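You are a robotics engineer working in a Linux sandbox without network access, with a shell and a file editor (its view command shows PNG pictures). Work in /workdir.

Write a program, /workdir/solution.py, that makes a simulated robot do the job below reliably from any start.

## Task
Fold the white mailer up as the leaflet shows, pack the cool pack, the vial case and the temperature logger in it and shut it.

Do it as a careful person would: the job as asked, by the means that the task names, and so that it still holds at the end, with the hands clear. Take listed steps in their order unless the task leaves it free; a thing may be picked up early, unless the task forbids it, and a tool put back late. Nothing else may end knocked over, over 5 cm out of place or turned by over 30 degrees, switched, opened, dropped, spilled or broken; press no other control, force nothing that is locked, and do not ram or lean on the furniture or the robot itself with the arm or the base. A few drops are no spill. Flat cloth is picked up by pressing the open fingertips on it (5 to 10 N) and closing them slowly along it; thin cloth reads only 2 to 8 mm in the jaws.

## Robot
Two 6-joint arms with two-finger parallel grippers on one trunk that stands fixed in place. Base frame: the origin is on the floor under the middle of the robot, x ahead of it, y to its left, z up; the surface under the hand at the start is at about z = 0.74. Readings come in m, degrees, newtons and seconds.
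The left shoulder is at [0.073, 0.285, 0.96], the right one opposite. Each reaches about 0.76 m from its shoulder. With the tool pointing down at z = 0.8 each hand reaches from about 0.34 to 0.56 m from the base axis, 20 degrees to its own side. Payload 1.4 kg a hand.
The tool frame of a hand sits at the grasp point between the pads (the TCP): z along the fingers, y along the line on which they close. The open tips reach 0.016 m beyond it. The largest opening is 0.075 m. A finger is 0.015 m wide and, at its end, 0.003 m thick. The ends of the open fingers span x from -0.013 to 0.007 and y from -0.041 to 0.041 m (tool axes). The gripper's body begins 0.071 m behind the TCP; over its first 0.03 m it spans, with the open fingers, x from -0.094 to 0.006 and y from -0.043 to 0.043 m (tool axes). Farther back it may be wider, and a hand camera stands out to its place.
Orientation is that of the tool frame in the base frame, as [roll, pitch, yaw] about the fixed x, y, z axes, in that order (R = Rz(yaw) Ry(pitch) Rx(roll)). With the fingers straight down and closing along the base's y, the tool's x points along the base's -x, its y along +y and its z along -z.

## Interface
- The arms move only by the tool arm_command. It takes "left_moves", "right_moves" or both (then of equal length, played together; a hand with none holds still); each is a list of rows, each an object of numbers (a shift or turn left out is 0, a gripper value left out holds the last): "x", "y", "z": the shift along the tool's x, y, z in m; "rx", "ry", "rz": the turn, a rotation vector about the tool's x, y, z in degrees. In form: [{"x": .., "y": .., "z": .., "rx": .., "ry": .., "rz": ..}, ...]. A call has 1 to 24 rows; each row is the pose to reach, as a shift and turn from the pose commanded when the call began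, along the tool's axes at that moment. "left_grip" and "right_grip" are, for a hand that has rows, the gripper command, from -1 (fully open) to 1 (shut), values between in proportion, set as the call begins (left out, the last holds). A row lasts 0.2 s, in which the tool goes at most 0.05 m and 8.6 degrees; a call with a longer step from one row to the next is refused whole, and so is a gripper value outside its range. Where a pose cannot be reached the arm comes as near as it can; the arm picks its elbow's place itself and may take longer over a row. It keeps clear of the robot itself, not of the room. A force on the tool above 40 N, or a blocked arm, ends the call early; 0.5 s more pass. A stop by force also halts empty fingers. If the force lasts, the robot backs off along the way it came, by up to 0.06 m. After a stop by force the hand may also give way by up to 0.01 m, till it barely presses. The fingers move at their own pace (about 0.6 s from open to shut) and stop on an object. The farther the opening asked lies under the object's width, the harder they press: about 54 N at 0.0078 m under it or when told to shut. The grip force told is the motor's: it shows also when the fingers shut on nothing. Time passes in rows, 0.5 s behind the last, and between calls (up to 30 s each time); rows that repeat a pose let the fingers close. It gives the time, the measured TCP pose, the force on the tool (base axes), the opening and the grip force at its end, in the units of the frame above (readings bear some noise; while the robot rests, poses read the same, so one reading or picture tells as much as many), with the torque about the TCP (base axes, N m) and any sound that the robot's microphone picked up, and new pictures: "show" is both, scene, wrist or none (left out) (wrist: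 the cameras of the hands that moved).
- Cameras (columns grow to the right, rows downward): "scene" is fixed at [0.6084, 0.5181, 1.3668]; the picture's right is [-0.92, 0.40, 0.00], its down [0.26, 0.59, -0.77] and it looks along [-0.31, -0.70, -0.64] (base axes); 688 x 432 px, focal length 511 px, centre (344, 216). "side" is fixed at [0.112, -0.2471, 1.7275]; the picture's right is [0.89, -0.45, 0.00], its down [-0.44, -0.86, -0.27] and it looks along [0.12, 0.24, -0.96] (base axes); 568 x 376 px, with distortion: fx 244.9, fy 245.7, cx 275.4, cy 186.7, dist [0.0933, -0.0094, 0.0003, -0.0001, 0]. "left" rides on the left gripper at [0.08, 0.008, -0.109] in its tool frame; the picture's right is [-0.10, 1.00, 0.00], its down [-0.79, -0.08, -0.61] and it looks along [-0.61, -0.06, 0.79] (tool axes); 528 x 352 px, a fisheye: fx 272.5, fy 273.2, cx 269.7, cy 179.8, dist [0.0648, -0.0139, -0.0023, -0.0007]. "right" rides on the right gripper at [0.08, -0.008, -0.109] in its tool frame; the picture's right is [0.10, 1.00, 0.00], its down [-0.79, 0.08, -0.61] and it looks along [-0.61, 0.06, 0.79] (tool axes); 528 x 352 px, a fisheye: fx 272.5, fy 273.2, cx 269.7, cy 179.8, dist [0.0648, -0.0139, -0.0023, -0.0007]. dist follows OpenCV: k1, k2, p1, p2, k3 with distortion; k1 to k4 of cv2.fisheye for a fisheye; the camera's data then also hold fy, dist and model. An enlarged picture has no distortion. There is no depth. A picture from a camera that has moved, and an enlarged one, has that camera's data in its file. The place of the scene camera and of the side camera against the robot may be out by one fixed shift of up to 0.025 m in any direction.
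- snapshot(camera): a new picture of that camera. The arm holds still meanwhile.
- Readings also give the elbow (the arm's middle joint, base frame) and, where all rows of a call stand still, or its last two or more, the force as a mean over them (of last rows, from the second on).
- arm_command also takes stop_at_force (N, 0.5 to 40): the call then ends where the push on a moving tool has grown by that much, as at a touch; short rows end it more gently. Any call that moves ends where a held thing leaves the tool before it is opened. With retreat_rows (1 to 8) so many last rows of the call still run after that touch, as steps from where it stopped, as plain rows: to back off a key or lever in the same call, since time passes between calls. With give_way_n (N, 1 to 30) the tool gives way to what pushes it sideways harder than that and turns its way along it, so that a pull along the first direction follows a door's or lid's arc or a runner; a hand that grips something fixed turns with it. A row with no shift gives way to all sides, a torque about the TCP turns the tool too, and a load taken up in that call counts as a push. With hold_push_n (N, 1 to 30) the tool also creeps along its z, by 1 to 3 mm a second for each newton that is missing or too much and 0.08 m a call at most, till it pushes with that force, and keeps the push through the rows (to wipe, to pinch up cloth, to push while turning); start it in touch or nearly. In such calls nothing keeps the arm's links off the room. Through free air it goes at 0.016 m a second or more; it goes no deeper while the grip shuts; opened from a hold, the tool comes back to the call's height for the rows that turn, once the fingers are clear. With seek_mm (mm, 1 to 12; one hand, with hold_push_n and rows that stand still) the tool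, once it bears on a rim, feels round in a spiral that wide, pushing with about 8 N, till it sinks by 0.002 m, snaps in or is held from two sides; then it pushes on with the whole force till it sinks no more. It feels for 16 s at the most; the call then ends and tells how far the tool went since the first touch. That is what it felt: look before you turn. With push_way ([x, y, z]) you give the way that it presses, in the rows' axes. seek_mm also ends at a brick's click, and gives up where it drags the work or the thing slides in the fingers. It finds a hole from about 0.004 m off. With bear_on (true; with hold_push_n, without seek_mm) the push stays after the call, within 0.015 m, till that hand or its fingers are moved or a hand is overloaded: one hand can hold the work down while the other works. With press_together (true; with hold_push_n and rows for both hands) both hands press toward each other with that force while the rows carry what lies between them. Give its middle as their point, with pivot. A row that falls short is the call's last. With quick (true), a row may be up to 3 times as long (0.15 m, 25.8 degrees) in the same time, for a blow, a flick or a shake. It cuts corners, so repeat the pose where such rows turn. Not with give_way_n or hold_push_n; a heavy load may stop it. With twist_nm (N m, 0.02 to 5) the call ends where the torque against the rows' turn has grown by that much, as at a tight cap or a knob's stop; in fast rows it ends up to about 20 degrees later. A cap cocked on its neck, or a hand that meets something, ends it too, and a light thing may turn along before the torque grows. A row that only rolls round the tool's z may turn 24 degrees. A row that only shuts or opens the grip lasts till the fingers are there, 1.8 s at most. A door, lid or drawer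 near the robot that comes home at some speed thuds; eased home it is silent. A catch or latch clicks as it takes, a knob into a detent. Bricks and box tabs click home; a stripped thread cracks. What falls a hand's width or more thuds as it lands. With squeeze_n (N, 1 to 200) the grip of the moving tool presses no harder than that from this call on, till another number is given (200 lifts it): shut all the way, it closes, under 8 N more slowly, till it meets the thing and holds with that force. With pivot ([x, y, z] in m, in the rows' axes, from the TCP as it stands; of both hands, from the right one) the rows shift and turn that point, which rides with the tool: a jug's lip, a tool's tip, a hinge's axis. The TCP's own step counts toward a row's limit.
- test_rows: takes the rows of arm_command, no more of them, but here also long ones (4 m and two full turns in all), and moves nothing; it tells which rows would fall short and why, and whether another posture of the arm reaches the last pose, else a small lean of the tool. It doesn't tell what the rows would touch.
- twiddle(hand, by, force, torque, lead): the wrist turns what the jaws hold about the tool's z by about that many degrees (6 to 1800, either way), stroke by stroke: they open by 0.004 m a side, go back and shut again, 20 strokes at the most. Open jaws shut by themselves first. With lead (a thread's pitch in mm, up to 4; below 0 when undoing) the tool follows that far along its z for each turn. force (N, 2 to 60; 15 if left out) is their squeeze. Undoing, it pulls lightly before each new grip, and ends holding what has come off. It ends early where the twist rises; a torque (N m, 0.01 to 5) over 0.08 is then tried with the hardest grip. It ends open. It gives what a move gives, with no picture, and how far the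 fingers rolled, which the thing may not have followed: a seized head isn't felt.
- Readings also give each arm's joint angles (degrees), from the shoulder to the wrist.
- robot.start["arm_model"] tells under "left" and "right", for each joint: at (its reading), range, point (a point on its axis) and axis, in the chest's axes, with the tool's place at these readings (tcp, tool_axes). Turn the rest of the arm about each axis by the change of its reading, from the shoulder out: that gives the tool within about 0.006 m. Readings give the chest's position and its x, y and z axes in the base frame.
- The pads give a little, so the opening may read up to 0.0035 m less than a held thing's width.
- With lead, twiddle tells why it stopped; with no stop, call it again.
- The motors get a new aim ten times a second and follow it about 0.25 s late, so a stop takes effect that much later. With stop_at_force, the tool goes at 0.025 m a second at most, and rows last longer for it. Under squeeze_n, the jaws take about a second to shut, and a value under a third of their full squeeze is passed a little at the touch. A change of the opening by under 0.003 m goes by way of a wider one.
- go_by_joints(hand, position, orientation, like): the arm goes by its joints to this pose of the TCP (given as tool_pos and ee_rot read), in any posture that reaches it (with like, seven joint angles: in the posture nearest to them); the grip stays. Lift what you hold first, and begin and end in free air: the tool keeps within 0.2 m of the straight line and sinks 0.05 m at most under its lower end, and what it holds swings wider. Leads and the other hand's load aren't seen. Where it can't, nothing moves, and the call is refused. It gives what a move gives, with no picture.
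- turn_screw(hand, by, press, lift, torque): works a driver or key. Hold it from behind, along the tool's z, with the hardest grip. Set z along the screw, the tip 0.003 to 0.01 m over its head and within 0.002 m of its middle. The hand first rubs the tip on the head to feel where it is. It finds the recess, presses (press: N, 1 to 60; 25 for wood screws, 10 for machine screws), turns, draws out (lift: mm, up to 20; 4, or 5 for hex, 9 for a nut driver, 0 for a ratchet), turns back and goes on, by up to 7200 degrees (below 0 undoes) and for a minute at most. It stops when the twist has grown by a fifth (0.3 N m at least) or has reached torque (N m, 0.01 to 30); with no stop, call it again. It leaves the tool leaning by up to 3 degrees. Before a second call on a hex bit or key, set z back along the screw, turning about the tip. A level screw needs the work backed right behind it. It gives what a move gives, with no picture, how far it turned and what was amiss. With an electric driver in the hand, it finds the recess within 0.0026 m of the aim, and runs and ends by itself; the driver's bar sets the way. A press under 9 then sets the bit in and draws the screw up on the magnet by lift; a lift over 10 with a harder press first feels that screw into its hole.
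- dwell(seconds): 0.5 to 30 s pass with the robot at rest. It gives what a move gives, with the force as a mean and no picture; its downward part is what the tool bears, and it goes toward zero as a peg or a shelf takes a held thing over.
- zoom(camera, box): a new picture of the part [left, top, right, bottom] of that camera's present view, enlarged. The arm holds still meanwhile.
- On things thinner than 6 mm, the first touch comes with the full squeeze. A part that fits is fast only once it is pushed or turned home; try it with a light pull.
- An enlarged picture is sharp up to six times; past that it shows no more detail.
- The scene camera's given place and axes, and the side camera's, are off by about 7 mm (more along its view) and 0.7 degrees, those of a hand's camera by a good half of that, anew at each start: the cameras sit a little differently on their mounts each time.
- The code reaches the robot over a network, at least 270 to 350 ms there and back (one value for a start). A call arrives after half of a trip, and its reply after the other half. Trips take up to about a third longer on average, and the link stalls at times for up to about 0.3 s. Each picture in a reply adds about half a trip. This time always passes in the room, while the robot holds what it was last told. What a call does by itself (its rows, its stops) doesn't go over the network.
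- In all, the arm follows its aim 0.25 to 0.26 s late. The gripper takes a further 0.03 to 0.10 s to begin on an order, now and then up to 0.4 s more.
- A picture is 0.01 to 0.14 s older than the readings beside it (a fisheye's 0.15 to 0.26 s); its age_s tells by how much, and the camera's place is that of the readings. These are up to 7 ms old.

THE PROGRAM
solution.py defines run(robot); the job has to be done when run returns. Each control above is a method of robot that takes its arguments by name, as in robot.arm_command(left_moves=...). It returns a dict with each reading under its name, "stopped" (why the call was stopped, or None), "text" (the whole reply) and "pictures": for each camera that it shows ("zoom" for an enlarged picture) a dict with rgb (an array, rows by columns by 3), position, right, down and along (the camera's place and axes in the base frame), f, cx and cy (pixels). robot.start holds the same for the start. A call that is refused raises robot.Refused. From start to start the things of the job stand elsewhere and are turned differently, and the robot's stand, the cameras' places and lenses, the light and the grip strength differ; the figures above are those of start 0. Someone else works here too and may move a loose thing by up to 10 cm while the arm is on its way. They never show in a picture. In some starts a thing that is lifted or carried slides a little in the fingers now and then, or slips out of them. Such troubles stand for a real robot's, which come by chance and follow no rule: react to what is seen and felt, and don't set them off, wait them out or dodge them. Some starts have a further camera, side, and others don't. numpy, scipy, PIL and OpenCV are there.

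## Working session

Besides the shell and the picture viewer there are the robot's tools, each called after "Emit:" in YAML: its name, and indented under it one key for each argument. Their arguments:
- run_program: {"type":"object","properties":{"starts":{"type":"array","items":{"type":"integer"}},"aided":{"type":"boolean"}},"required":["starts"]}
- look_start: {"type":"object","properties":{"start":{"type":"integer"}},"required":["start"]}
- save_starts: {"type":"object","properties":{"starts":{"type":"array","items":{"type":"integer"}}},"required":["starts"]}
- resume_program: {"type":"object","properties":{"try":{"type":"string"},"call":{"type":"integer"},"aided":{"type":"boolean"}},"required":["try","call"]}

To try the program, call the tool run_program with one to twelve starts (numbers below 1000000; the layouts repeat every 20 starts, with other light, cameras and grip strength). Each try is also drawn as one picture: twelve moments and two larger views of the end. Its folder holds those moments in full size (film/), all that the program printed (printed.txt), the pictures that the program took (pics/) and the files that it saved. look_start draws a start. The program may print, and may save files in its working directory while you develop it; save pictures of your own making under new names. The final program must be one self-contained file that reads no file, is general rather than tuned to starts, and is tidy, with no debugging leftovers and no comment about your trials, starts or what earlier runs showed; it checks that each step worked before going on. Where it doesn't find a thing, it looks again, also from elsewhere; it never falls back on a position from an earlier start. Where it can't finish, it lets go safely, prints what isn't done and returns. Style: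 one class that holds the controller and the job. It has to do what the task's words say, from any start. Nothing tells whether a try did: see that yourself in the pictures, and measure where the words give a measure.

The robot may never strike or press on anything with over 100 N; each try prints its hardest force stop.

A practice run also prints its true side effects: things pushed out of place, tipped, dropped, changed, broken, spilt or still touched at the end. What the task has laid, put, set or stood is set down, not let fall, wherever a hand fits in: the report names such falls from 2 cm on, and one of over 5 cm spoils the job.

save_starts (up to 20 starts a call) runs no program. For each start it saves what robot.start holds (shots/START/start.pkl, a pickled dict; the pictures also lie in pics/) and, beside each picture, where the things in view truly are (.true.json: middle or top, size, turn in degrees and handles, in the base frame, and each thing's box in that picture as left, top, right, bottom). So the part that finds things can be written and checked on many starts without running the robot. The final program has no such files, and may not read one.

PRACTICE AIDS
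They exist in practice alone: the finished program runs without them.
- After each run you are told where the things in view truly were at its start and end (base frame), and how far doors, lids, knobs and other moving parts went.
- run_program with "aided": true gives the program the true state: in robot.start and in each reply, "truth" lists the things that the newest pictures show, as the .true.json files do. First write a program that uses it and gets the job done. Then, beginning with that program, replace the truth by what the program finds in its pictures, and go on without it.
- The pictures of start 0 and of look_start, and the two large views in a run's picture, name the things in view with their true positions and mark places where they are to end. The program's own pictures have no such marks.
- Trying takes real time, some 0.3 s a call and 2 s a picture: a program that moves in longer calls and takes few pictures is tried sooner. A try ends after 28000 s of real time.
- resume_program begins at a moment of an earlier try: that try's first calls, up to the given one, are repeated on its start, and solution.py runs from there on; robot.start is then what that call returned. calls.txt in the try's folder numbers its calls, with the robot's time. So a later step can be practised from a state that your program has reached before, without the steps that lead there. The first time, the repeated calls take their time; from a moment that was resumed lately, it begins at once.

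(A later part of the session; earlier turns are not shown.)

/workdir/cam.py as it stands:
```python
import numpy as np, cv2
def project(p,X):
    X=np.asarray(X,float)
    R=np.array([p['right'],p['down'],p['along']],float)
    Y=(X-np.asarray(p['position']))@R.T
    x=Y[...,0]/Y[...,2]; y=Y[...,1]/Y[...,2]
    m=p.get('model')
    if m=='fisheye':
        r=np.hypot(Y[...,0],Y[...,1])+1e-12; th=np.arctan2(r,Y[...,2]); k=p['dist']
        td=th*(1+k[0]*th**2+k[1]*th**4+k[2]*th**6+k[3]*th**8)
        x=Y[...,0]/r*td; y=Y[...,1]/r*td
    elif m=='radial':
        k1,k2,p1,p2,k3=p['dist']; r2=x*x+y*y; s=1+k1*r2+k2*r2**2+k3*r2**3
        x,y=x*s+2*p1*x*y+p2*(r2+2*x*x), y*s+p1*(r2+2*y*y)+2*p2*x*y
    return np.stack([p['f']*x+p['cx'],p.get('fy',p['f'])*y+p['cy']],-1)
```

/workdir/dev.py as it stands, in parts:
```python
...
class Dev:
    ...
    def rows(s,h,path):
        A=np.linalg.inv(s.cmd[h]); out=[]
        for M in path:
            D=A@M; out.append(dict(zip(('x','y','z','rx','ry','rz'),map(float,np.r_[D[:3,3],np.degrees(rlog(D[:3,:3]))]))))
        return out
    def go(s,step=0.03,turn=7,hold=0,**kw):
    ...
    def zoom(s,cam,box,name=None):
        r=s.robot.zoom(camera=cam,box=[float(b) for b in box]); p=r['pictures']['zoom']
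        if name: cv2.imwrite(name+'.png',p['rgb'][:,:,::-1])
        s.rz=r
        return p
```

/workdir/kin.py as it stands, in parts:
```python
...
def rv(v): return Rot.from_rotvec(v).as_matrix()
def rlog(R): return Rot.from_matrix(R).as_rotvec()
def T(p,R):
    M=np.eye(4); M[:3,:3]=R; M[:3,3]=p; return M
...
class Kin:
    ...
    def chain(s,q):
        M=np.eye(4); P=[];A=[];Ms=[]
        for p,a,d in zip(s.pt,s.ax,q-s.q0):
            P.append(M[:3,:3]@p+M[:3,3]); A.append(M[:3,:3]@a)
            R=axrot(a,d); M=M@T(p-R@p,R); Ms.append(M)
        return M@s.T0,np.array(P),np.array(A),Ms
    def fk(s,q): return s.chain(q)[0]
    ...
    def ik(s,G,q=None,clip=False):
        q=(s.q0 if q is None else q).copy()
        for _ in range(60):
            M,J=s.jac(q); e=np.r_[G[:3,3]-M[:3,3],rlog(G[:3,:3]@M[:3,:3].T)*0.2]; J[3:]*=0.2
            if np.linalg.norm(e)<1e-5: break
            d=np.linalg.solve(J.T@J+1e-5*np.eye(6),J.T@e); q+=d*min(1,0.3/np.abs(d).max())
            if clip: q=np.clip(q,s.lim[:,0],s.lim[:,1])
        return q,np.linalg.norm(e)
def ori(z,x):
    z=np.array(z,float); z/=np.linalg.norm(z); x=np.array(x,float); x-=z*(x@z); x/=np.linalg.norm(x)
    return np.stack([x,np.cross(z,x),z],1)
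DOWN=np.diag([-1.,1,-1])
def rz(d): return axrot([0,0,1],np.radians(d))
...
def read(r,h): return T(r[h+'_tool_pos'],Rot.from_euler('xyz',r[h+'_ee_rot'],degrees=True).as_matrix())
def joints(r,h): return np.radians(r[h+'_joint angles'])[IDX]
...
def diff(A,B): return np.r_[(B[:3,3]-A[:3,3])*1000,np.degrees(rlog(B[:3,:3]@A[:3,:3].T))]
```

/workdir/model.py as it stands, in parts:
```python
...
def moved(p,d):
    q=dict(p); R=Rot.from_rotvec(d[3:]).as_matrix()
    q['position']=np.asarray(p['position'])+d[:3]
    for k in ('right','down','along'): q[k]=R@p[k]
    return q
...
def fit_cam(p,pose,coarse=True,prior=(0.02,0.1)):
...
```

```bash
cd /workdir; cat > t2.py <<'E'
import pickle,json
from model import *
from kin import *
np.set_printoptions(precision=1,suppress=True,linewidth=200)
P=json.load(open('poses.json'))
data=pickle.load(open('runs/004_start9/data.pkl','rb'))
print(data[27][2]['text']); print(list(data[27][2].keys())); print(list(data[27][3].keys())); print(data[27][3]['text'])
res=[]
for h,G,r,r2 in data:
    p=r2['pictures'][h]
    dd,inl,e,C=fit_cam(p,P['9'])
    t=np.array(r[h+'_tool_pos']); tc=(p['position']+dd[:3]+Rot.from_rotvec(dd[3:]).apply(t-p['position'])-t)*1000
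    M=read(r,h); Cm=T(p['position'],np.array([p['right'],p['down'],p['along']]).T)
    print(h,inl.sum(),'%.2f'%e[inl].std(),'tcp',tc,np.degrees(dd[3:]),np.sqrt(np.diag(C))[:3]*300,np.degrees(joints(r,h)),(np.linalg.inv(M)@Cm)[:3,3]*1000)
    res.append((h,r,p,dd,inl.sum(),C))
pickle.dump(res,open('cal9.pkl','wb'))
E
python3 t2.py
```

```text
t: 114.3
left_tool_pos: [0.301, 0.4015, 0.9689]
left_ee_rot: [-179.7, 0.2, 180.0]
left_wrist_force: [0.3, 0.2, 0.0]
left_ft_torque: [-0.02, 0.02, -0.01]
left_gripper_width: 0.0752
left_gripper_force: 0.0
left_joint angles: [-19.8, 6.6, 0.0, 100.0, 73.3, 89.7, -19.8]
left_elbow: [0.1074, 0.3191, 1.2229]
right_tool_pos: [0.4217, -0.0546, 0.8462]
right_ee_rot: [-165.7, -3.1, -167.2]
right_wrist_force: [-0.3, -0.4, 0.2]
right_ft_torque: [0.0, -0.01, -0.01]
right_gripper_width: 0.0752
right_gripper_force: 0.0
right_joint angles: [36.3, 65.8, 0.0, 35.7, 87.1, 101.9, 24.1]
right_elbow: [0.271, -0.1458, 1.0711]
right hand out of reach, approached as far as the arm can: row 6 (row 6: joint 4 at its end (1 is at the shoulder); short by 0.01 m and 7.0 degrees)
right joints allow a turn about the tool's z of: [90.0, -140.0]
chest position: [0.0002, -0.0, 0.96]
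chest axes: [[1.0, 0.0, 0.0], [0.0, 1.0, 0.0], [0.0, 0.0, 1.0]]
['stopped', 'text', 't', 'left_tool_pos', 'left_ee_rot', 'left_wrist_force', 'left_ft_torque', 'left_gripper_width', 'left_gripper_force', 'left_joint angles', 'left_elbow', 'right_tool_pos', 'right_ee_rot', 'right_wrist_force', 'right_ft_torque', 'right_gripper_width', 'right_gripper_force', 'right_joint angles', 'right_elbow', 'right hand out of reach, approached as far as the arm can', "right joints allow a turn about the tool's z of", 'chest position', 'chest axes', 'truth', 'pictures']
['stopped', 'text', 'taken', 'truth', 'pictures']
taken
left 223 0.32 tcp [ 0.2 -3.4 -6.4] [-1.4 -2.5 -3.9] [0.2 0.3 0.2] [29.7 25.5 99.9 58.2 79.  43.9] [  80.7    8.2 -109.7]
left 156 0.28 tcp [  0.8 -11.2  -8. ] [-1.2 -1.  -3.6] [0.2 0.4 0.2] [ 50.7  28.8  86.8  67.1  94.2 -43. ] [  80.3    7.3 -109.8]
left 224 0.32 tcp [-1.2 -3.8 -6.8] [-1.6 -2.6 -3.9] [0.2 0.4 0.2] [31.1 25.1 93.2 65.7 76.6 54.9] [  80.5    8.2 -110.1]
left 157 0.30 tcp [-1.5 -4.9 -9.6] [-2.1 -3.9 -2.9] [0.2 0.3 0.1] [31.6 45.3 83.3 53.4 52.6 41.3] [  80.5    7.9 -109.8]
left 173 0.28 tcp [ 0.4 -6.6 -7.2] [-1.  -3.  -3.6] [0.2 0.3 0.2] [44.8 33.6 90.9 43.  74.7 43. ] [  80.9    7.8 -109.8]
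left 155 0.33 tcp [ 1.2 -9.6 -5.5] [-0.5 -1.4 -4. ] [0.2 0.2 0.1] [ 39.7  42.5  73.8  58.   95.  -45.8] [  80.5    7.5 -109.9]
left 171 0.27 tcp [-1.3 -5.4 -4.5] [-0.  -1.8 -3.7] [0.2 0.5 0.2] [50.9 24.  95.9 45.2 98.3 90.2] [  80.4    8.3 -109.9]
left 156 0.28 tcp [ 1.6 -4.1 -6.2] [-0.8 -3.4 -3.7] [0.1 0.3 0.2] [26.2 30.4 95.2 43.9 70.3 26.2] [  80.7    7.7 -109.8]
left 139 0.23 tcp [ 1.5 -5.4 -4.7] [ 0.3 -1.4 -3.7] [0.1 0.3 0.1] [ 49.   46.6  71.8  47.  103.9  43.7] [  80.3    7.9 -109.7]
left 94 0.19 tcp [ 1.6 -6.2 -5.1] [-0.1 -0.4 -3.8] [0.2 0.5 0.3] [ 41.8  58.6  50.7  68.4 107.7  11.5] [  80.9    7.8 -109.9]
left 139 0.34 tcp [ 2.4 -5.3 -9.1] [-0.7  0.5 -2.7] [0.2 0.4 0.1] [ 53.   56.7  61.3  79.2 123.1  -6.7] [  81.     7.6 -109.9]
left 188 0.26 tcp [ 4.4 -6.5 -1.6] [ 0.5 -3.  -3.6] [0.1 0.1 0.1] [ 23.9  16.1 117.6  24.2  81.5 -20.9] [  80.6    7.7 -109.8]
left 159 0.26 tcp [-2.4 -2.8 -8.8] [-1.5 -4.5 -3.5] [0.3 0.2 0.2] [13.5 44.1 76.7 68.  58.5 46.4] [  80.7    8.5 -109.7]
left 147 0.28 tcp [ 2.7 -8.7 -2.6] [ 0.7 -1.6 -3.4] [0.3 0.3 0.2] [ 50.6  31.9  91.5  33.5 104.5  -4.6] [  80.     7.8 -110.1]
left 169 0.30 tcp [-0.6 -1.7 -9.2] [-2.3 -1.9 -3.8] [0.2 0.2 0.1] [29.  49.3 70.4 79.7 88.5 50.8] [  80.4    8.8 -109.3]
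left 137 0.27 tcp [ 2.2 -8.1 -4.5] [ 0.6 -0.5 -3.2] [0.2 0.3 0.1] [ 48.7  44.3  73.1  52.  117.3 -40.7] [  80.4    7.3 -110.1]
left 128 0.27 tcp [  1.2 -11.   -5.5] [-0.5 -2.5 -3.8] [0.3 0.3 0.1] [ 43.3  53.6  58.4  54.5  81.8 -34.4] [  80.5    7.7 -109.8]
left 122 0.30 tcp [ -0.1 -11.8  -6. ] [-1.1 -2.9 -3.7] [0.4 0.3 0.2] [ 42.1  54.4  54.4  61.7  71.7 -38.3] [  80.4    7.3 -109.6]
left 114 0.30 tcp [ 2.2 -7.5 -6.5] [ 0.2 -1.1 -3.6] [0.2 0.2 0.2] [ 56.4  63.9  40.9  63.3 104.4  13.5] [  80.3    7.4 -109.9]
left 94 0.25 tcp [ 2.3 -3.2 -0.3] [ 1.4 -2.5 -3.2] [0.2 0.3 0.4] [ 21.2  28.4 104.4  16.4  82.4  43. ] [  80.1    7.6 -110.3]
left 179 0.32 tcp [-0.8 -3.7 -5.4] [-0.6 -0.6 -3.8] [0.1 0.3 0.2] [ 49.5  37.9  87.5  58.1 108.1  78.4] [  80.3    8.1 -109.9]
left 107 0.20 tcp [ 2.5 -4.3 -0.9] [ 0.7 -1.3 -3.9] [0.3 0.6 0.5] [ 32.2  28.2  86.2  46.8 104.5  16.8] [  80.5    8.1 -110.2]
left 115 0.30 tcp [-0.8 -4.6 -8.4] [-2.2 -2.8 -3.3] [0.6 0.5 0.2] [34.3 41.9 81.  65.8 62.  66.6] [  80.6    8.3 -109.8]
left 136 0.27 tcp [ 0.8 -4.6 -6.8] [-0.7 -2.6 -3.8] [0.2 0.4 0.4] [24.7 62.6 34.3 81.1 75.  11.8] [  80.5    7.7 -110. ]
right 77 0.30 tcp [2.  0.8 2.1] [-1.6 -2.7  0.1] [0.2 0.3 0.5] [ 34.5  39.2  92.9  67.7 111.1  66.4] [  80.9   -7.4 -109. ]
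right 131 0.28 tcp [-5.3 -0.1 -0. ] [-2.2 -0.7 -1.6] [0.2 0.5 0.2] [29.4 45.5 71.7 46.6 81.9 41.8] [  80.9   -7.6 -108.9]
right 130 0.24 tcp [-2.5 -2.5  1.2] [-1.8 -1.7 -0.9] [0.1 0.4 0.2] [35.4 53.7 61.2 65.1 90.7 50.8] [  81.    -7.7 -109. ]
right 110 0.22 tcp [-1.1 -0.7  3.7] [-1.9 -2.1 -0.8] [0.2 0.6 0.3] [ 36.3  65.8  35.7  87.1 101.9  24.1] [  80.5   -7.1 -109.3]
right 177 0.26 tcp [-3.3 -4.9 -1.5] [-1.4 -1.  -2.2] [0.1 0.4 0.2] [ 45.3  18.1 111.9  18.5  95.1  24.2] [  80.7   -6.9 -109.6]
right 111 0.24 tcp [-1.2  4.1  0.6] [-2.2 -2.  -1.2] [0.2 0.2 0.2] [ 38.1  49.9  66.1  50.6  98.5 116.7] [  80.8   -8.2 -109. ]
right 121 0.27 tcp [-5.2 -2.5 -1.5] [-1.9 -0.1 -1.7] [0.1 0.3 0.3] [26.5 40.9 91.2 24.3 78.1 21.3] [  80.9   -7.3 -109. ]
right 79 0.21 tcp [-1.   2.3  0.4] [-0.7 -0.7 -2.3] [0.4 0.5 0.5] [ 36.6  39.   91.1   4.5 107.7 108.3] [  81.    -8.5 -109.7]
right 82 0.20 tcp [-2.8 -1.1 -4.3] [-0.3 -0.4 -2.4] [0.2 0.6 0.3] [ 46.4  29.6 126.9 -36.2 101.6  64.4] [  81.1   -7.5 -109.4]
right 71 0.22 tcp [-2.  -0.2 -2.2] [-0.3 -0.5 -2.2] [0.3 1.4 0.4] [ 30.5  18.3 145.8 -37.8  90.1  88.2] [  80.8   -8.  -109.5]
right 37 0.10 tcp [-3.5 -6.6 -0.2] [-0.9  0.  -1.5] [1.3 2.2 1.8] [48.4 63.2 21.  62.5 98.  17.5] [  80.4   -6.9 -110.2]
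right 138 0.29 tcp [-1.3  2.9 -1.6] [-2.5 -1.  -2. ] [0.2 0.2 0.1] [ 31.9  37.1  92.1  26.3  73.  108.6] [  80.7   -8.5 -109. ]
right 82 0.22 tcp [-3.5  0.3 -1.9] [-1.2 -0.4 -2.2] [0.2 0.7 0.2] [ 32.1  35.8 108.7  -2.1  83.3  72.2] [  80.9   -7.9 -108.9]
right 163 0.30 tcp [-3.2 -4.2 -2.3] [-1.2 -1.  -2.3] [0.1 0.4 0.2] [ 49.9  21.7 112.7   9.8  96.9  33.6] [  80.5   -7.4 -109.2]
right 98 0.22 tcp [-2.7  4.1  0.2] [-0.9 -0.5 -2.2] [0.2 0.3 0.3] [ 35.6  39.6  93.5   3.3  95.8 106.9] [  81.    -8.5 -109.2]
right 89 0.22 tcp [-3.3 -1.5 -2.4] [-0.7  0.  -2. ] [0.2 0.8 0.3] [ 31.6  32.3 130.8 -30.   75.5  71. ] [  81.4   -8.  -109.1]
right 103 0.18 tcp [-4.5 -4.4  1.9] [-0.7 -1.4 -1.3] [0.2 0.7 0.4] [ 49.9  39.2  71.8  44.9 114.9  36.7] [  80.8   -7.  -109.7]
right 120 0.27 tcp [-2.4  1.8 -0.9] [-1.6 -0.5 -2.1] [0.2 0.6 0.3] [ 31.9  29.  100.6  17.4  75.2  97.9] [  80.9   -8.3 -108.9]
right 138 0.31 tcp [-0.1  0.5  0.9] [-1.6 -2.  -1.8] [0.4 0.4 0.2] [ 41.   21.1 104.6  32.6 105.2 106.2] [  81.    -8.2 -109.3]
right 54 0.25 tcp [-4.   0.4 -2.7] [-0.5 -0.2 -1.9] [0.3 1.3 0.5] [ 27.4  33.5 116.6 -16.9  82.8  67.4] [  81.    -7.8 -109.1]
right 114 0.23 tcp [0.6 0.5 0.4] [-1.9 -1.2 -2.1] [0.2 0.4 0.2] [ 33.5  31.8  94.   29.1  85.9 110.6] [  81.    -8.5 -109.3]
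right 98 0.27 tcp [-3.6  1.7  0.3] [-2.  -1.1 -1.6] [0.1 0.3 0.1] [26.5 41.6 94.3 28.8 89.7 61.5] [  81.3   -7.9 -109.1]
right 120 0.22 tcp [-3.9  4.1 -0.3] [-1.  -1.5 -1.9] [0.4 0.3 0.7] [ 49.   61.5  23.4  58.3 115.4  99.5] [  81.    -8.  -109.6]
right 154 0.26 tcp [ 0.2  1.4 -0. ] [-1.7 -2.4 -1.6] [0.2 0.4 0.2] [ 50.3  25.2 100.2  37.7 104.3 103.2] [  80.7   -7.9 -109.1]
```

```bash
cd /workdir; cat > t3.py <<'E'
import pickle,json
from model import *
from kin import *
from scipy.optimize import least_squares
np.set_printoptions(precision=2,suppress=True,linewidth=200)
st=pickle.load(open('shots/9/start.pkl','rb'))
res=pickle.load(open('cal9.pkl','rb'))
def camT(p): return T(p['position'],Rot.from_matrix(np.array([p['right'],p['down'],p['along']]).T).as_matrix())
def grav(K,q):
    M,P,A,Ms=K.chain(q)
    com=[(P[1]+P[2])/2,(P[2]+P[3])/2,(P[3]+P[4])/2,P[4]*.5+P[5]*.5,M[:3,:3]@[-0.04,0,-0.11]+M[:3,3]]
    ms=[1.3,1.0,0.45,0.35,0.7]
    tau=np.zeros(6)
    for i,(c,m) in enumerate(zip(com,ms)):
        for j in range(i+2): tau[j]+=A[j]@np.cross(c-P[j],[0,0,-9.81*m])
    return tau
for h in ('left','right'):
    K=Kin(st['arm_model'][h]); D=[r for r in res if r[0]==h]
    Q=[joints(r[1],h) for r in D]; G=[grav(K,q) for q in Q]
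    C0=np.linalg.inv(read(D[0][1],h))@camT(D[0][2])
    obs=[camT(moved(r[2],r[3])) for r in D]
    print(np.array(G).min(0),np.array(G).max(0))
    for mode in (0,1,2,3):
        def f(x,show=False):
            out=[]
            for r,q,g,o in zip(D,Q,G,obs):
                dq=x[:6]+(x[12:18]*g if mode>0 else 0)+(x[18:24]*np.tanh(g/0.05) if mode>1 else 0)
                M=read(r[1],h)
                E=K.fk(q+dq)@np.linalg.inv(K.fk(q))
                if mode>2: E=T(x[24:27],rv(x[27:30]))@E
                Cm=E@M@C0@T(x[6:9],rv(x[9:12]))
                e=np.r_[Cm[:3,3]-o[:3,3],rlog(Cm[:3,:3]@o[:3,:3].T)]
                if show: out.append(diff(o@np.linalg.inv(C0),Cm@np.linalg.inv(C0)));continue
                out.append(np.linalg.solve(np.linalg.cholesky(r[5]*0.2+np.diag([1e-3**2]*3+[0.003**2]*3)),e))
            if show: return np.array(out)
            return np.r_[np.concatenate(out),x[:6]/0.03,x[6:9]/0.003,x[9:12]/0.005,x[12:18]/0.01,x[18:24]/0.01,x[24:27]/0.003,x[27:30]/0.01]
        s=least_squares(f,np.zeros(30)); x=s.x
        print(h,mode,'cost %.1f'%s.cost,f(x,True).std(0)); print('   off',np.degrees(x[:6]),'cam',x[6:9]*1000,np.degrees(x[9:12]),'comp',np.degrees(x[12:18]),'lash',np.degrees(x[18:24]),x[24:27]*1000,np.degrees(x[27:30]))
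    print(f(x,True))
E
python3 t3.py
```

```text
[ 0.    7.19  4.43 -0.33 -0.24 -0.01] [ 0.   12.68  5.43  0.82  0.29  0.01]
left 0 cost 181.1 [1.31 1.56 1.54 0.35 0.32 0.19]
   off [ 0.77 -0.85  1.9  -3.    0.32 -3.12] cam [-0.54 -0.64  4.12] [-0.04 -0.16 -0.01] comp [0. 0. 0. 0. 0. 0.] lash [0. 0. 0. 0. 0. 0.] [0. 0. 0.] [0. 0. 0.]
left 1 cost 150.4 [1.37 1.52 1.13 0.28 0.28 0.19]
   off [ 0.79 -2.15  1.17 -2.92  0.25 -3.08] cam [-0.23 -1.36  5.61] [-0.03 -0.08  0.04] comp [0.   0.1  0.14 0.62 0.44 0.12] lash [0. 0. 0. 0. 0. 0.] [0. 0. 0.] [0. 0. 0.]
left 2 cost 144.6 [1.31 1.54 1.09 0.28 0.27 0.19]
   off [ 0.8  -1.96  1.25 -2.9   0.25 -3.08] cam [-0.18 -1.5   5.7 ] [-0.06 -0.07  0.05] comp [0.   0.11 0.09 0.33 0.08 0.02] lash [ 0.   -0.22  0.14  0.19  0.06  0.45] [0. 0. 0.] [0. 0. 0.]
left 3 cost 46.6 [0.71 0.59 0.7  0.12 0.19 0.17]
   off [-0.27  0.2  -0.45 -1.88 -0.23 -3.84] cam [ 0.52 -1.38  6.96] [-0.07 -0.04  0.1 ] comp [-0.    0.04  0.03  0.42  0.27  0.01] lash [ 0.    0.02 -0.05  0.17  0.1   0.23] [ 0.48 -2.91 -0.84] [-0.06 -0.66 -0.17]
[[ 0.35 -0.18 -0.71 -0.03 -0.1   0.17]
 [-1.1  -0.1   0.73  0.02 -0.06 -0.27]
 [ 0.04 -0.01 -0.71 -0.02 -0.05  0.19]
 [-1.1  -0.55  0.86 -0.02  0.05 -0.24]
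 [-0.06  0.18  0.82 -0.06  0.11 -0.1 ]
 [ 0.47 -0.05 -0.1   0.07 -0.02  0.16]
 [-0.63  0.37  0.42 -0.05  0.13 -0.12]
 [ 0.16 -0.57  0.62  0.18  0.02  0.08]
 [-0.33  0.32  0.5  -0.1   0.05 -0.16]
 [ 0.97  1.38 -1.02 -0.15 -0.1   0.14]
 [-0.36 -1.23 -0.21  0.18  0.03 -0.29]
 [ 0.14 -0.1   0.57  0.11  0.07 -0.02]
 [ 1.01 -0.33  0.14  0.16  0.19  0.21]
 [-0.34  0.25  0.25 -0.03 -0.07 -0.05]
 [ 0.38 -0.76 -0.18  0.16  0.15  0.25]
 [-0.41 -0.67  0.09  0.08  0.08 -0.25]
 [-0.03  0.66  0.63 -0.04  0.07  0.04]
 [ 0.7   0.98  0.45 -0.02  0.11 -0.01]
 [-0.68  0.43  0.49 -0.1   0.04 -0.06]
 [-0.03  0.9  -1.65 -0.18 -0.47 -0.23]
 [ 0.07  0.31 -0.08  0.1   0.15  0.14]
 [ 0.59  0.25 -1.24  0.05 -0.09  0.18]
 [-2.18  0.01 -0.38 -0.27 -0.63  0.01]
 [ 0.44  0.63 -1.1  -0.24 -0.24  0.05]]
[ 0.    6.21  3.61 -0.32 -0.16 -0.02] [ 0.   12.8   5.62  1.25  0.14  0.01]
right 0 cost 91.9 [1.05 1.22 0.84 0.26 0.32 0.28]
   off [ 0.8   0.43 -0.3   0.4   3.09  1.46] cam [-1.01 -0.88 -5.94] [0.02 0.34 0.34] comp [0. 0. 0. 0. 0. 0.] lash [0. 0. 0. 0. 0. 0.] [0. 0. 0.] [0. 0. 0.]
right 1 cost 66.4 [0.88 1.19 0.71 0.22 0.26 0.28]
   off [ 0.8   0.21 -0.68  0.1   3.16  1.46] cam [-0.97 -1.83 -5.19] [0.09 0.36 0.36] comp [-0.   -0.    0.09  0.65  0.13  0.27] lash [0. 0. 0. 0. 0. 0.] [0. 0. 0.] [0. 0. 0.]
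right 2 cost 58.8 [0.81 1.18 0.69 0.22 0.26 0.23]
   off [ 0.81  0.19 -0.46  0.18  3.17  1.59] cam [-1.03 -1.8  -5.18] [0.08 0.37 0.37] comp [ 0.   -0.    0.05  0.39  0.45  0.04] lash [-0.    0.02 -0.05  0.17 -0.07  0.69] [0. 0. 0.] [0. 0. 0.]
right 3 cost 49.5 [0.69 1.15 0.66 0.22 0.24 0.21]
   off [ 0.12 -0.46  0.25  0.1   2.91  1.53] cam [-1.4  -1.85 -4.59] [0.11 0.38 0.39] comp [-0.    0.03  0.02  0.44  0.41  0.01] lash [-0.   -0.05  0.03  0.18 -0.03  0.29] [ 3.01 -0.63 -1.76] [-0.15 -0.29  0.56]
[[-1.16  0.7   0.35 -0.22 -0.14  0.1 ]
 [ 0.39 -0.86 -0.59  0.17 -0.   -0.05]
 [-0.67  1.93 -0.19 -0.38  0.07 -0.05]
 [-0.04 -0.03 -0.17  0.09 -0.16  0.24]
 [-0.05 -0.34 -0.16  0.2   0.11  0.28]
 [ 0.77 -1.3   0.34  0.08  0.05 -0.29]
 [ 0.15 -0.35  0.08  0.01  0.   -0.01]
 [-1.1   0.42 -0.26 -0.25 -0.38 -0.03]
 [-0.21  0.49  0.78  0.03  0.17  0.11]
 [ 0.18  1.55  0.49 -0.24  0.28 -0.28]
 [-0.52  2.94 -2.3  -0.32 -0.91 -0.5 ]
 [ 0.38 -0.11  0.56  0.29  0.22 -0.08]
 [ 0.    0.62  0.13 -0.15 -0.05  0.07]
 [-0.44 -0.3   0.04  0.14  0.1   0.21]
 [ 0.62 -1.59 -0.56 -0.18 -0.19 -0.2 ]
 [ 1.12  1.9  -0.02 -0.31 -0.06 -0.38]
 [ 0.29  1.25 -1.61 -0.24 -0.29 -0.36]
 [ 0.31  0.66 -0.4  -0.07 -0.02 -0.12]
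 [-0.89  0.96  0.05 -0.    0.03  0.15]
 [ 0.39  0.82  0.13 -0.49  0.16 -0.4 ]
 [-1.52  1.7  -0.71 -0.01  0.06  0.1 ]
 [ 0.28 -1.43 -0.07  0.04  0.03  0.02]
 [ 0.65 -1.15 -0.39  0.02 -0.14 -0.04]
 [-1.24 -0.1   0.45  0.38  0.08  0.16]]
```

```bash
cd /workdir
cat > solution.py <<'E'
import sys; sys.path.insert(0,'/workdir')
from dev import *
from cam import project
def run(robot):
    d=Dev(robot); h='left'
    K=Kin(robot.start['arm_model'][h]); sc=robot.start['pictures']['scene']
    d.go(right=T([0.25,-0.5,0.97],DOWN))
    out=[]
    P=np.array([0.45,0.02,0.86]); v=P-sc['position']; v/=np.linalg.norm(v)
    z=np.array([0,0,-1.]); z-=v*(z@v); z/=np.linalg.norm(z)
    print(v,z)
    for name,x,g in (('side',np.cross(v,z),-1),('side2',-np.cross(v,z),-1),('mid',-v+np.cross(v,z),-1),('face',-v,-1),('faceshut',-v,1),('back',v,1)):
        G=T(P,ori(z,x)); q,e=K.ik(G); print(name,np.degrees(q),e)
        try:
            r=robot.go_by_joints(hand=h,position=P.tolist(),orientation=Rot.from_matrix(G[:3,:3]).as_euler('xyz',degrees=True).tolist())
        except robot.Refused as ex:
            print(ex); continue
        d.cmd[h]=G
        r=d.go(left=G,hold=5,left_grip=g)
        c=project(sc,P-z*0.04)
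        p=d.zoom('scene',[c[0]-80,c[1]-50,c[0]+80,c[1]+50],name)
        out.append((name,r,p))
    p=d.zoom('left',[180,100,360,260],'own')
    pickle.dump(out,open('out.pkl','wb'))
    Q=[]
    for x in (0.18,0.22,0.26,0.3):
      for y in (0,0.1,0.2):
        for yaw in (0,-60,-120,60):
            G=T([x,y,0.76],rz(yaw)@DOWN)
            r=robot.test_rows(left_moves=d.rows('left',[T([0.35,y,0.8],G[:3,:3]),G]))
            print(x,y,yaw,r['text'][:200])
E
```

```text
(no output)
```

Emit:
run_program:
  starts: [9]

```text
start 9: the program ran to its end; ended at 41 s after 64 calls; force stops 0; side effects: none; picture: runs/005_start9/film.png
truly, at the start (base frame, m): white mailer middle [0.355, 0.002, 0.741], turned -94.0 degrees; cool pack middle [0.512, 0.362, 0.748], turned 169.0 degrees; white mailer inside top [0.359, 0.002, 0.743], turned -94.0 degrees; vial case middle [0.294, -0.297, 0.749], turned 171.0 degrees; temperature logger middle [0.497, -0.34, 0.748], turned 153.0 degrees; white mailer left front ear middle [0.284, 0.12, 0.741], turned to -0.0 degrees (shut 90.0, open 0.0); white mailer left outer wall middle [0.364, 0.125, 0.741], turned to -0.0 degrees (shut 90.0, open 0.0); white mailer left wall top middle [0.367, 0.157, 0.741], turned to -0.0 degrees (shut 90.0, open 0.0); white mailer left inner wall middle [0.369, 0.189, 0.741], turned to -0.0 degrees (shut 90.0, open 0.0); white mailer front wall middle [0.275, 0.008, 0.741], turned to 0.0 degrees (shut 90.0, open 0.0); white mailer right wall top middle [0.344, -0.153, 0.741], turned to -0.0 degrees (shut 90.0, open 0.0); white mailer right inner wall middle [0.342, -0.185, 0.741], turned to -0.0 degrees (shut 90.0, open 0.0); white mailer right outer wall middle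 [0.346, -0.121, 0.741], turned to -0.0 degrees (shut 90.0, open 0.0); white mailer right front ear middle [0.268, -0.104, 0.741], turned to -0.0 degrees (shut 90.0, open 0.0); white mailer left back ear middle [0.443, 0.108, 0.741], turned to 0.0 degrees (shut 90.0, open 0.0); white mailer right back ear middle [0.427, -0.116, 0.741], turned to 0.0 degrees (shut 90.0, open 0.0)
truly, at the end (base frame, m): white mailer middle [0.355, 0.002, 0.741], turned -94.0 degrees; cool pack middle [0.512, 0.362, 0.748], turned 169.0 degrees; white mailer inside top [0.359, 0.002, 0.743], turned -94.0 degrees; vial case middle [0.294, -0.297, 0.749], turned 171.0 degrees; temperature logger middle [0.497, -0.34, 0.748], turned 153.0 degrees; white mailer back wall middle [0.436, -0.004, 0.741], turned to -0.0 degrees (shut 90.0, open 0.0); white mailer lid middle [0.515, -0.01, 0.741], turned to -0.0 degrees (shut 90.0, open 0.0); white mailer left back ear middle [0.443, 0.108, 0.741], turned to 0.0 degrees (shut 90.0, open 0.0); white mailer left lid wing middle [0.523, 0.093, 0.741], turned to 0.0 degrees (shut 90.0, open 0.0); white mailer right back ear middle [0.427, -0.116, 0.741], turned to 0.0 degrees (shut 90.0, open 0.0); white mailer left outer wall middle [0.364, 0.125, 0.741], turned to -0.0 degrees (shut 90.0, open 0.0); white mailer right lid wing middle [0.508, -0.113, 0.741], turned to 0.0 degrees (shut 90.0, open 0.0); white mailer tuck flap middle [0.591, -0.015, 0.741], turned to -0.0 degrees (shut 90.0, open 0.0); white mailer left wall top middle [0.367, 0.157, 0.741], turned to -0.0 degrees (shut 90.0, open 0.0); white mailer right outer wall middle [0.346, -0.121, 0.741], turned to -0.0 degrees (shut 90.0, open 0.0); white mailer front wall middle [0.275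, 0.008, 0.741], turned to 0.0 degrees (shut 90.0, open 0.0)
truly, parts that move: white mailer left front ear turns from 90 (shut) to 0 (open) degrees: -0 at the start, -0 to -0 on the way, -0 at the end; white mailer left outer wall turns from 90 (shut) to 0 (open) degrees: -0 at the start, -0 to -0 on the way, -0 at the end; white mailer left wall top turns from 90 (shut) to 0 (open) degrees: -0 at the start, -0 to -0 on the way, -0 at the end; white mailer left inner wall turns from 90 (shut) to 0 (open) degrees: -0 at the start, -0 to -0 on the way, -0 at the end; white mailer front wall turns from 90 (shut) to 0 (open) degrees: 0 at the start, 0 to 0 on the way, 0 at the end; white mailer right wall top turns from 90 (shut) to 0 (open) degrees: -0 at the start, -0 to -0 on the way, -0 at the end; white mailer right inner wall turns from 90 (shut) to 0 (open) degrees: -0 at the start, -0 to -0 on the way, -0 at the end; white mailer right outer wall turns from 90 (shut) to 0 (open) degrees: -0 at the start, -0 to -0 on the way, -0 at the end
 robot's body; short by 0.026 m and 0.0 degrees; no clear posture reaches the last pose from here; it does with the tool turned by [15.0
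0.22 0.1 60 left hand would fall short: row 1, 2 (row 1: joint 6 at its end (1 is at the shoulder); short by 0.122 m and 155.0 degrees; another posture of the arm reaches the last pose)
0.22 0.2 0 every row is in reach
0.22 0.2 -60 every row is in reach
0.22 0.2 -120 left hand would fall short: row 2 (row 2: the arm would meet the robot's body; short by 0.026 m and 0.0 degrees; no clear posture reaches the last pose from here; it does with the tool turned by [15.0
0.22 0.2 60 left hand would fall short: row 1, 2 (row 1: joint 6 at its end (1 is at the shoulder); short by 0.188 m and 156.0 degrees; another posture of the arm reaches the last pose)
0.26 0 0 every row is in reach
0.26 0 -60 every row is in reach
0.26 0 -120 every row is in reach
0.26 0 60 left hand would fall short: row 1, 2 (row 1: joint 6 at its end (1 is at the shoulder); short by 0.1 m and 154.0 degrees; another posture of the arm reaches the last pose)
0.26 0.1 0 every row is in reach
0.26 0.1 -60 every row is in reach
0.26 0.1 -120 every row is in reach
0.26 0.1 60 left hand would fall short: row 1, 2 (row 1: joint 6 at its end (1 is at the shoulder); short by 0.122 m and 155.0 degrees; another posture of the arm reaches the last pose)
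0.26 0.2 0 every row is in reach
0.26 0.2 -60 every row is in reach
0.26 0.2 -120 every row is in reach
0.26 0.2 60 left hand would fall short: row 1, 2 (row 1: joint 6 at its end (1 is at the shoulder); short by 0.188 m and 156.0 degrees; another posture of the arm reaches the last pose)
0.3 0 0 every row is in reach
0.3 0 -60 every row is in reach
0.3 0 -120 every row is in reach
0.3 0 60 left hand would fall short: row 1, 2 (row 1: joint 6 at its end (1 is at the shoulder); short by 0.1 m and 154.0 degrees; another posture of the arm reaches the last pose)
0.3 0.1 0 every row is in reach
0.3 0.1 -60 every row is in reach
0.3 0.1 -120 every row is in reach
0.3 0.1 60 left hand would fall short: row 1, 2 (row 1: joint 6 at its end (1 is at the shoulder); short by 0.122 m and 155.0 degrees; another posture of the arm reaches the last pose)
0.3 0.2 0 every row is in reach
0.3 0.2 -60 every row is in reach
0.3 0.2 -120 every row is in reach
0.3 0.2 60 left hand would fall short: row 1, 2 (row 1: joint 6 at its end (1 is at the shoulder); short by 0.188 m and 156.0 degrees; another posture of the arm reaches the last pose)
```

```bash
cd /workdir; cut -c1-150 runs/005_start9/printed.txt | head -26; cat > t4.py <<'E'
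import pickle
from model import *
from kin import *
out=pickle.load(open('runs/005_start9/out.pkl','rb'))
ims=[]
for name,r,p in out:
    im=np.clip((p['rgb'][:,:,::-1]/255.)**0.55*255,0,255).astype(np.uint8).copy()
    M=read(r,'left'); 
    cv2.putText(im,name+' %.2f px/mm'%(p['f']/((M[:3,3]-p['position'])@p['along'])/1000),(5,20),0,0.6,(0,255,255),2)
    ims.append(im)
while len(ims)%2: ims.append(0*ims[0])
cv2.imwrite('v/a.png',np.vstack([np.hstack(ims[k:k+2]) for k in range(0,len(ims),2)]))
E
python3 t4.py
```

```text
[ 0.4  0.7 -0.5] [-0.3 -0.4 -0.9]
side [25.8 81.5  4.8 96.7 58.7 -6. ] 0.006499740117978686
it found no way there; nothing moved
side2 [ 24.8  43.4  77.9  62.5  58.8 172.7] 3.010652462981149e-07
it found no way there; nothing moved
mid [22.7 70.9 29.9 84.2 59.  35.4] 8.942523234310436e-06
face [20.9 58.7 55.3 72.1 59.1 78.3] 1.818685999227181e-07
faceshut [20.9 58.7 55.3 72.1 59.1 78.3] 1.818685999227181e-07
back [ 29.8  52.1  56.9  71.7  58.6 -91.4] 7.882362358474372e-07
0.18 0 0 every row is in reach
0.18 0 -60 left hand would fall short: row 2 (row 2: the arm would meet the robot's body; short by 0.019 m and 0.0 degrees; no clear posture reaches t
0.18 0 -120 left hand would fall short: row 2 (row 2: the arm would meet the robot's body; short by 0.066 m and 0.0 degrees; no clear posture reaches 
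0.18 0 60 left hand would fall short: row 1, 2 (row 1: joint 6 at its end (1 is at the shoulder); short by 0.1 m and 154.0 degrees; no clear posture r
0.18 0.1 0 every row is in reach
0.18 0.1 -60 left hand would fall short: row 2 (row 2: the arm would meet the robot's body; short by 0.019 m and 0.0 degrees; no clear posture reaches
0.18 0.1 -120 left hand would fall short: row 2 (row 2: the arm would meet the robot's body; short by 0.066 m and 0.0 degrees; no clear posture reache
0.18 0.1 60 left hand would fall short: row 1, 2 (row 1: joint 6 at its end (1 is at the shoulder); short by 0.122 m and 155.0 degrees; no clear postu
0.18 0.2 0 left hand would fall short: row 2 (row 2: the arm would meet the robot's body; short by 0.008 m and 0.0 degrees; no clear posture reaches t
0.18 0.2 -60 left hand would fall short: row 2 (row 2: the arm would meet the robot's body; short by 0.019 m and 0.0 degrees; no clear posture reaches
0.18 0.2 -120 left hand would fall short: row 2 (row 2: the arm would meet the robot's body; short by 0.068 m and 0.0 degrees; no clear posture reache
0.18 0.2 60 left hand would fall short: row 1, 2 (row 1: joint 6 at its end (1 is at the shoulder); short by 0.188 m and 156.0 degrees; no clear postu
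0.22 0 0 every row is in reach
0.22 0 -60 every row is in reach
0.22 0 -120 left hand would fall short: row 2 (row 2: the arm would meet the robot's body; short by 0.026 m and 0.0 degrees; no clear posture reaches 
0.22 0 60 left hand would fall short: row 1, 2 (row 1: joint 6 at its end (1 is at the shoulder); short by 0.1 m and 154.0 degrees; another posture of
0.22 0.1 0 every row is in reach
```

View /workdir/v/a.png

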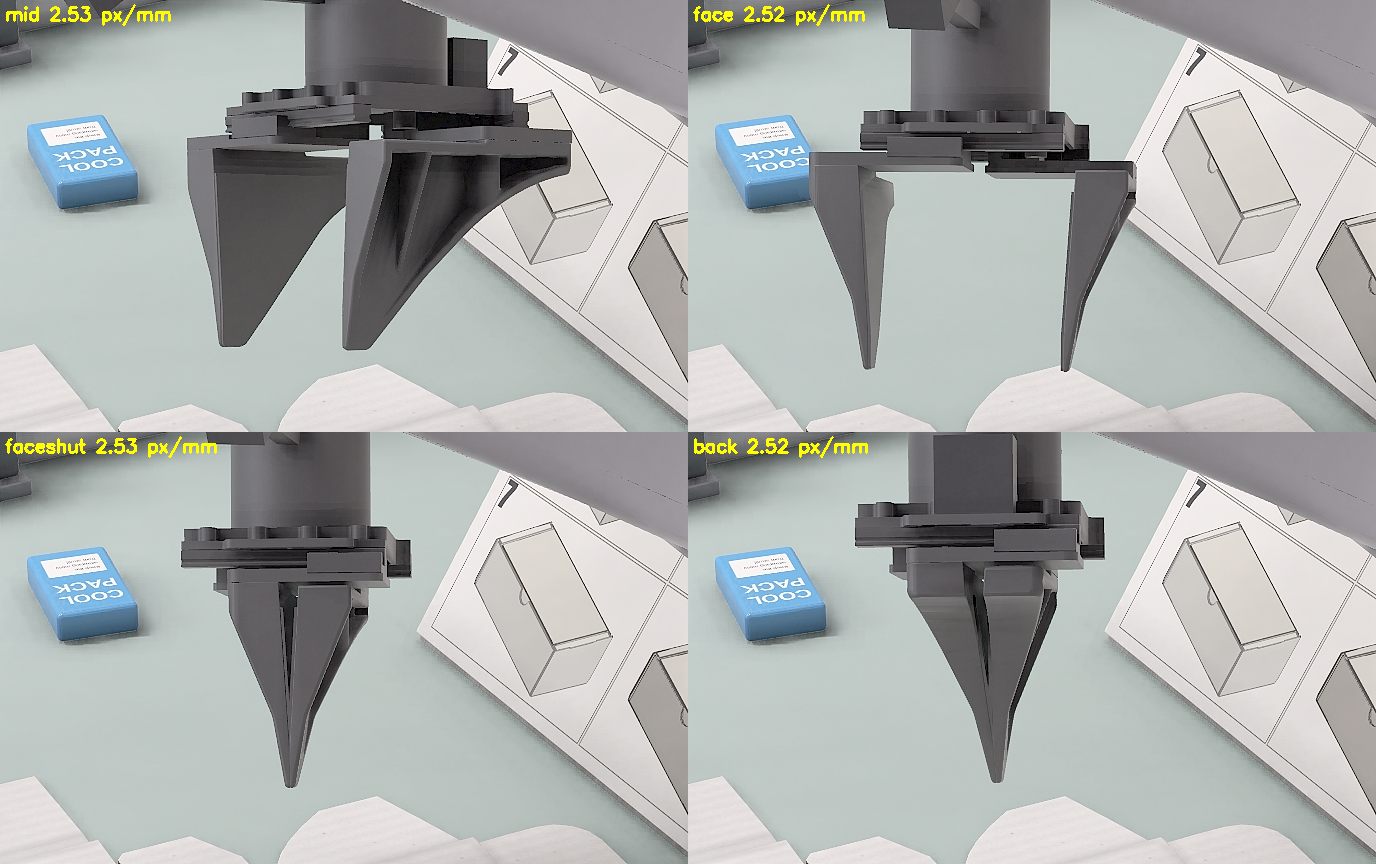

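```bash
cd /workdir
python3 - <<'E'
import cv2,numpy as np,pickle
a=cv2.imread('runs/005_start9/own.png') if False else None
import glob
print(sorted(glob.glob('runs/005_start9/pics/*.png'))[-3:])
f=sorted(glob.glob('runs/005_start9/pics/*zoom.png'))[-1]
im=cv2.imread(f); print(im.shape)
tiles=[]
for i in (0,1,2,9):
  for h in ('left','right'):
    p=pickle.load(open(f'shots/{i}/start.pkl','rb'))['pictures'][h]
    t=cv2.resize(np.clip((p['rgb'][120:220,170:370,::-1]/255.)**0.6*255,0,255).astype(np.uint8),None,fx=3,fy=3,interpolation=cv2.INTER_CUBIC); tiles.append(t)
cv2.imwrite('v/a.png',np.vstack([np.hstack(tiles[k:k+2]) for k in range(0,8,2)]))
E
```

```text
['runs/005_start9/pics/014_zoom.png', 'runs/005_start9/pics/018_zoom.png', 'runs/005_start9/pics/019_zoom.png']
(528, 528, 3)
```

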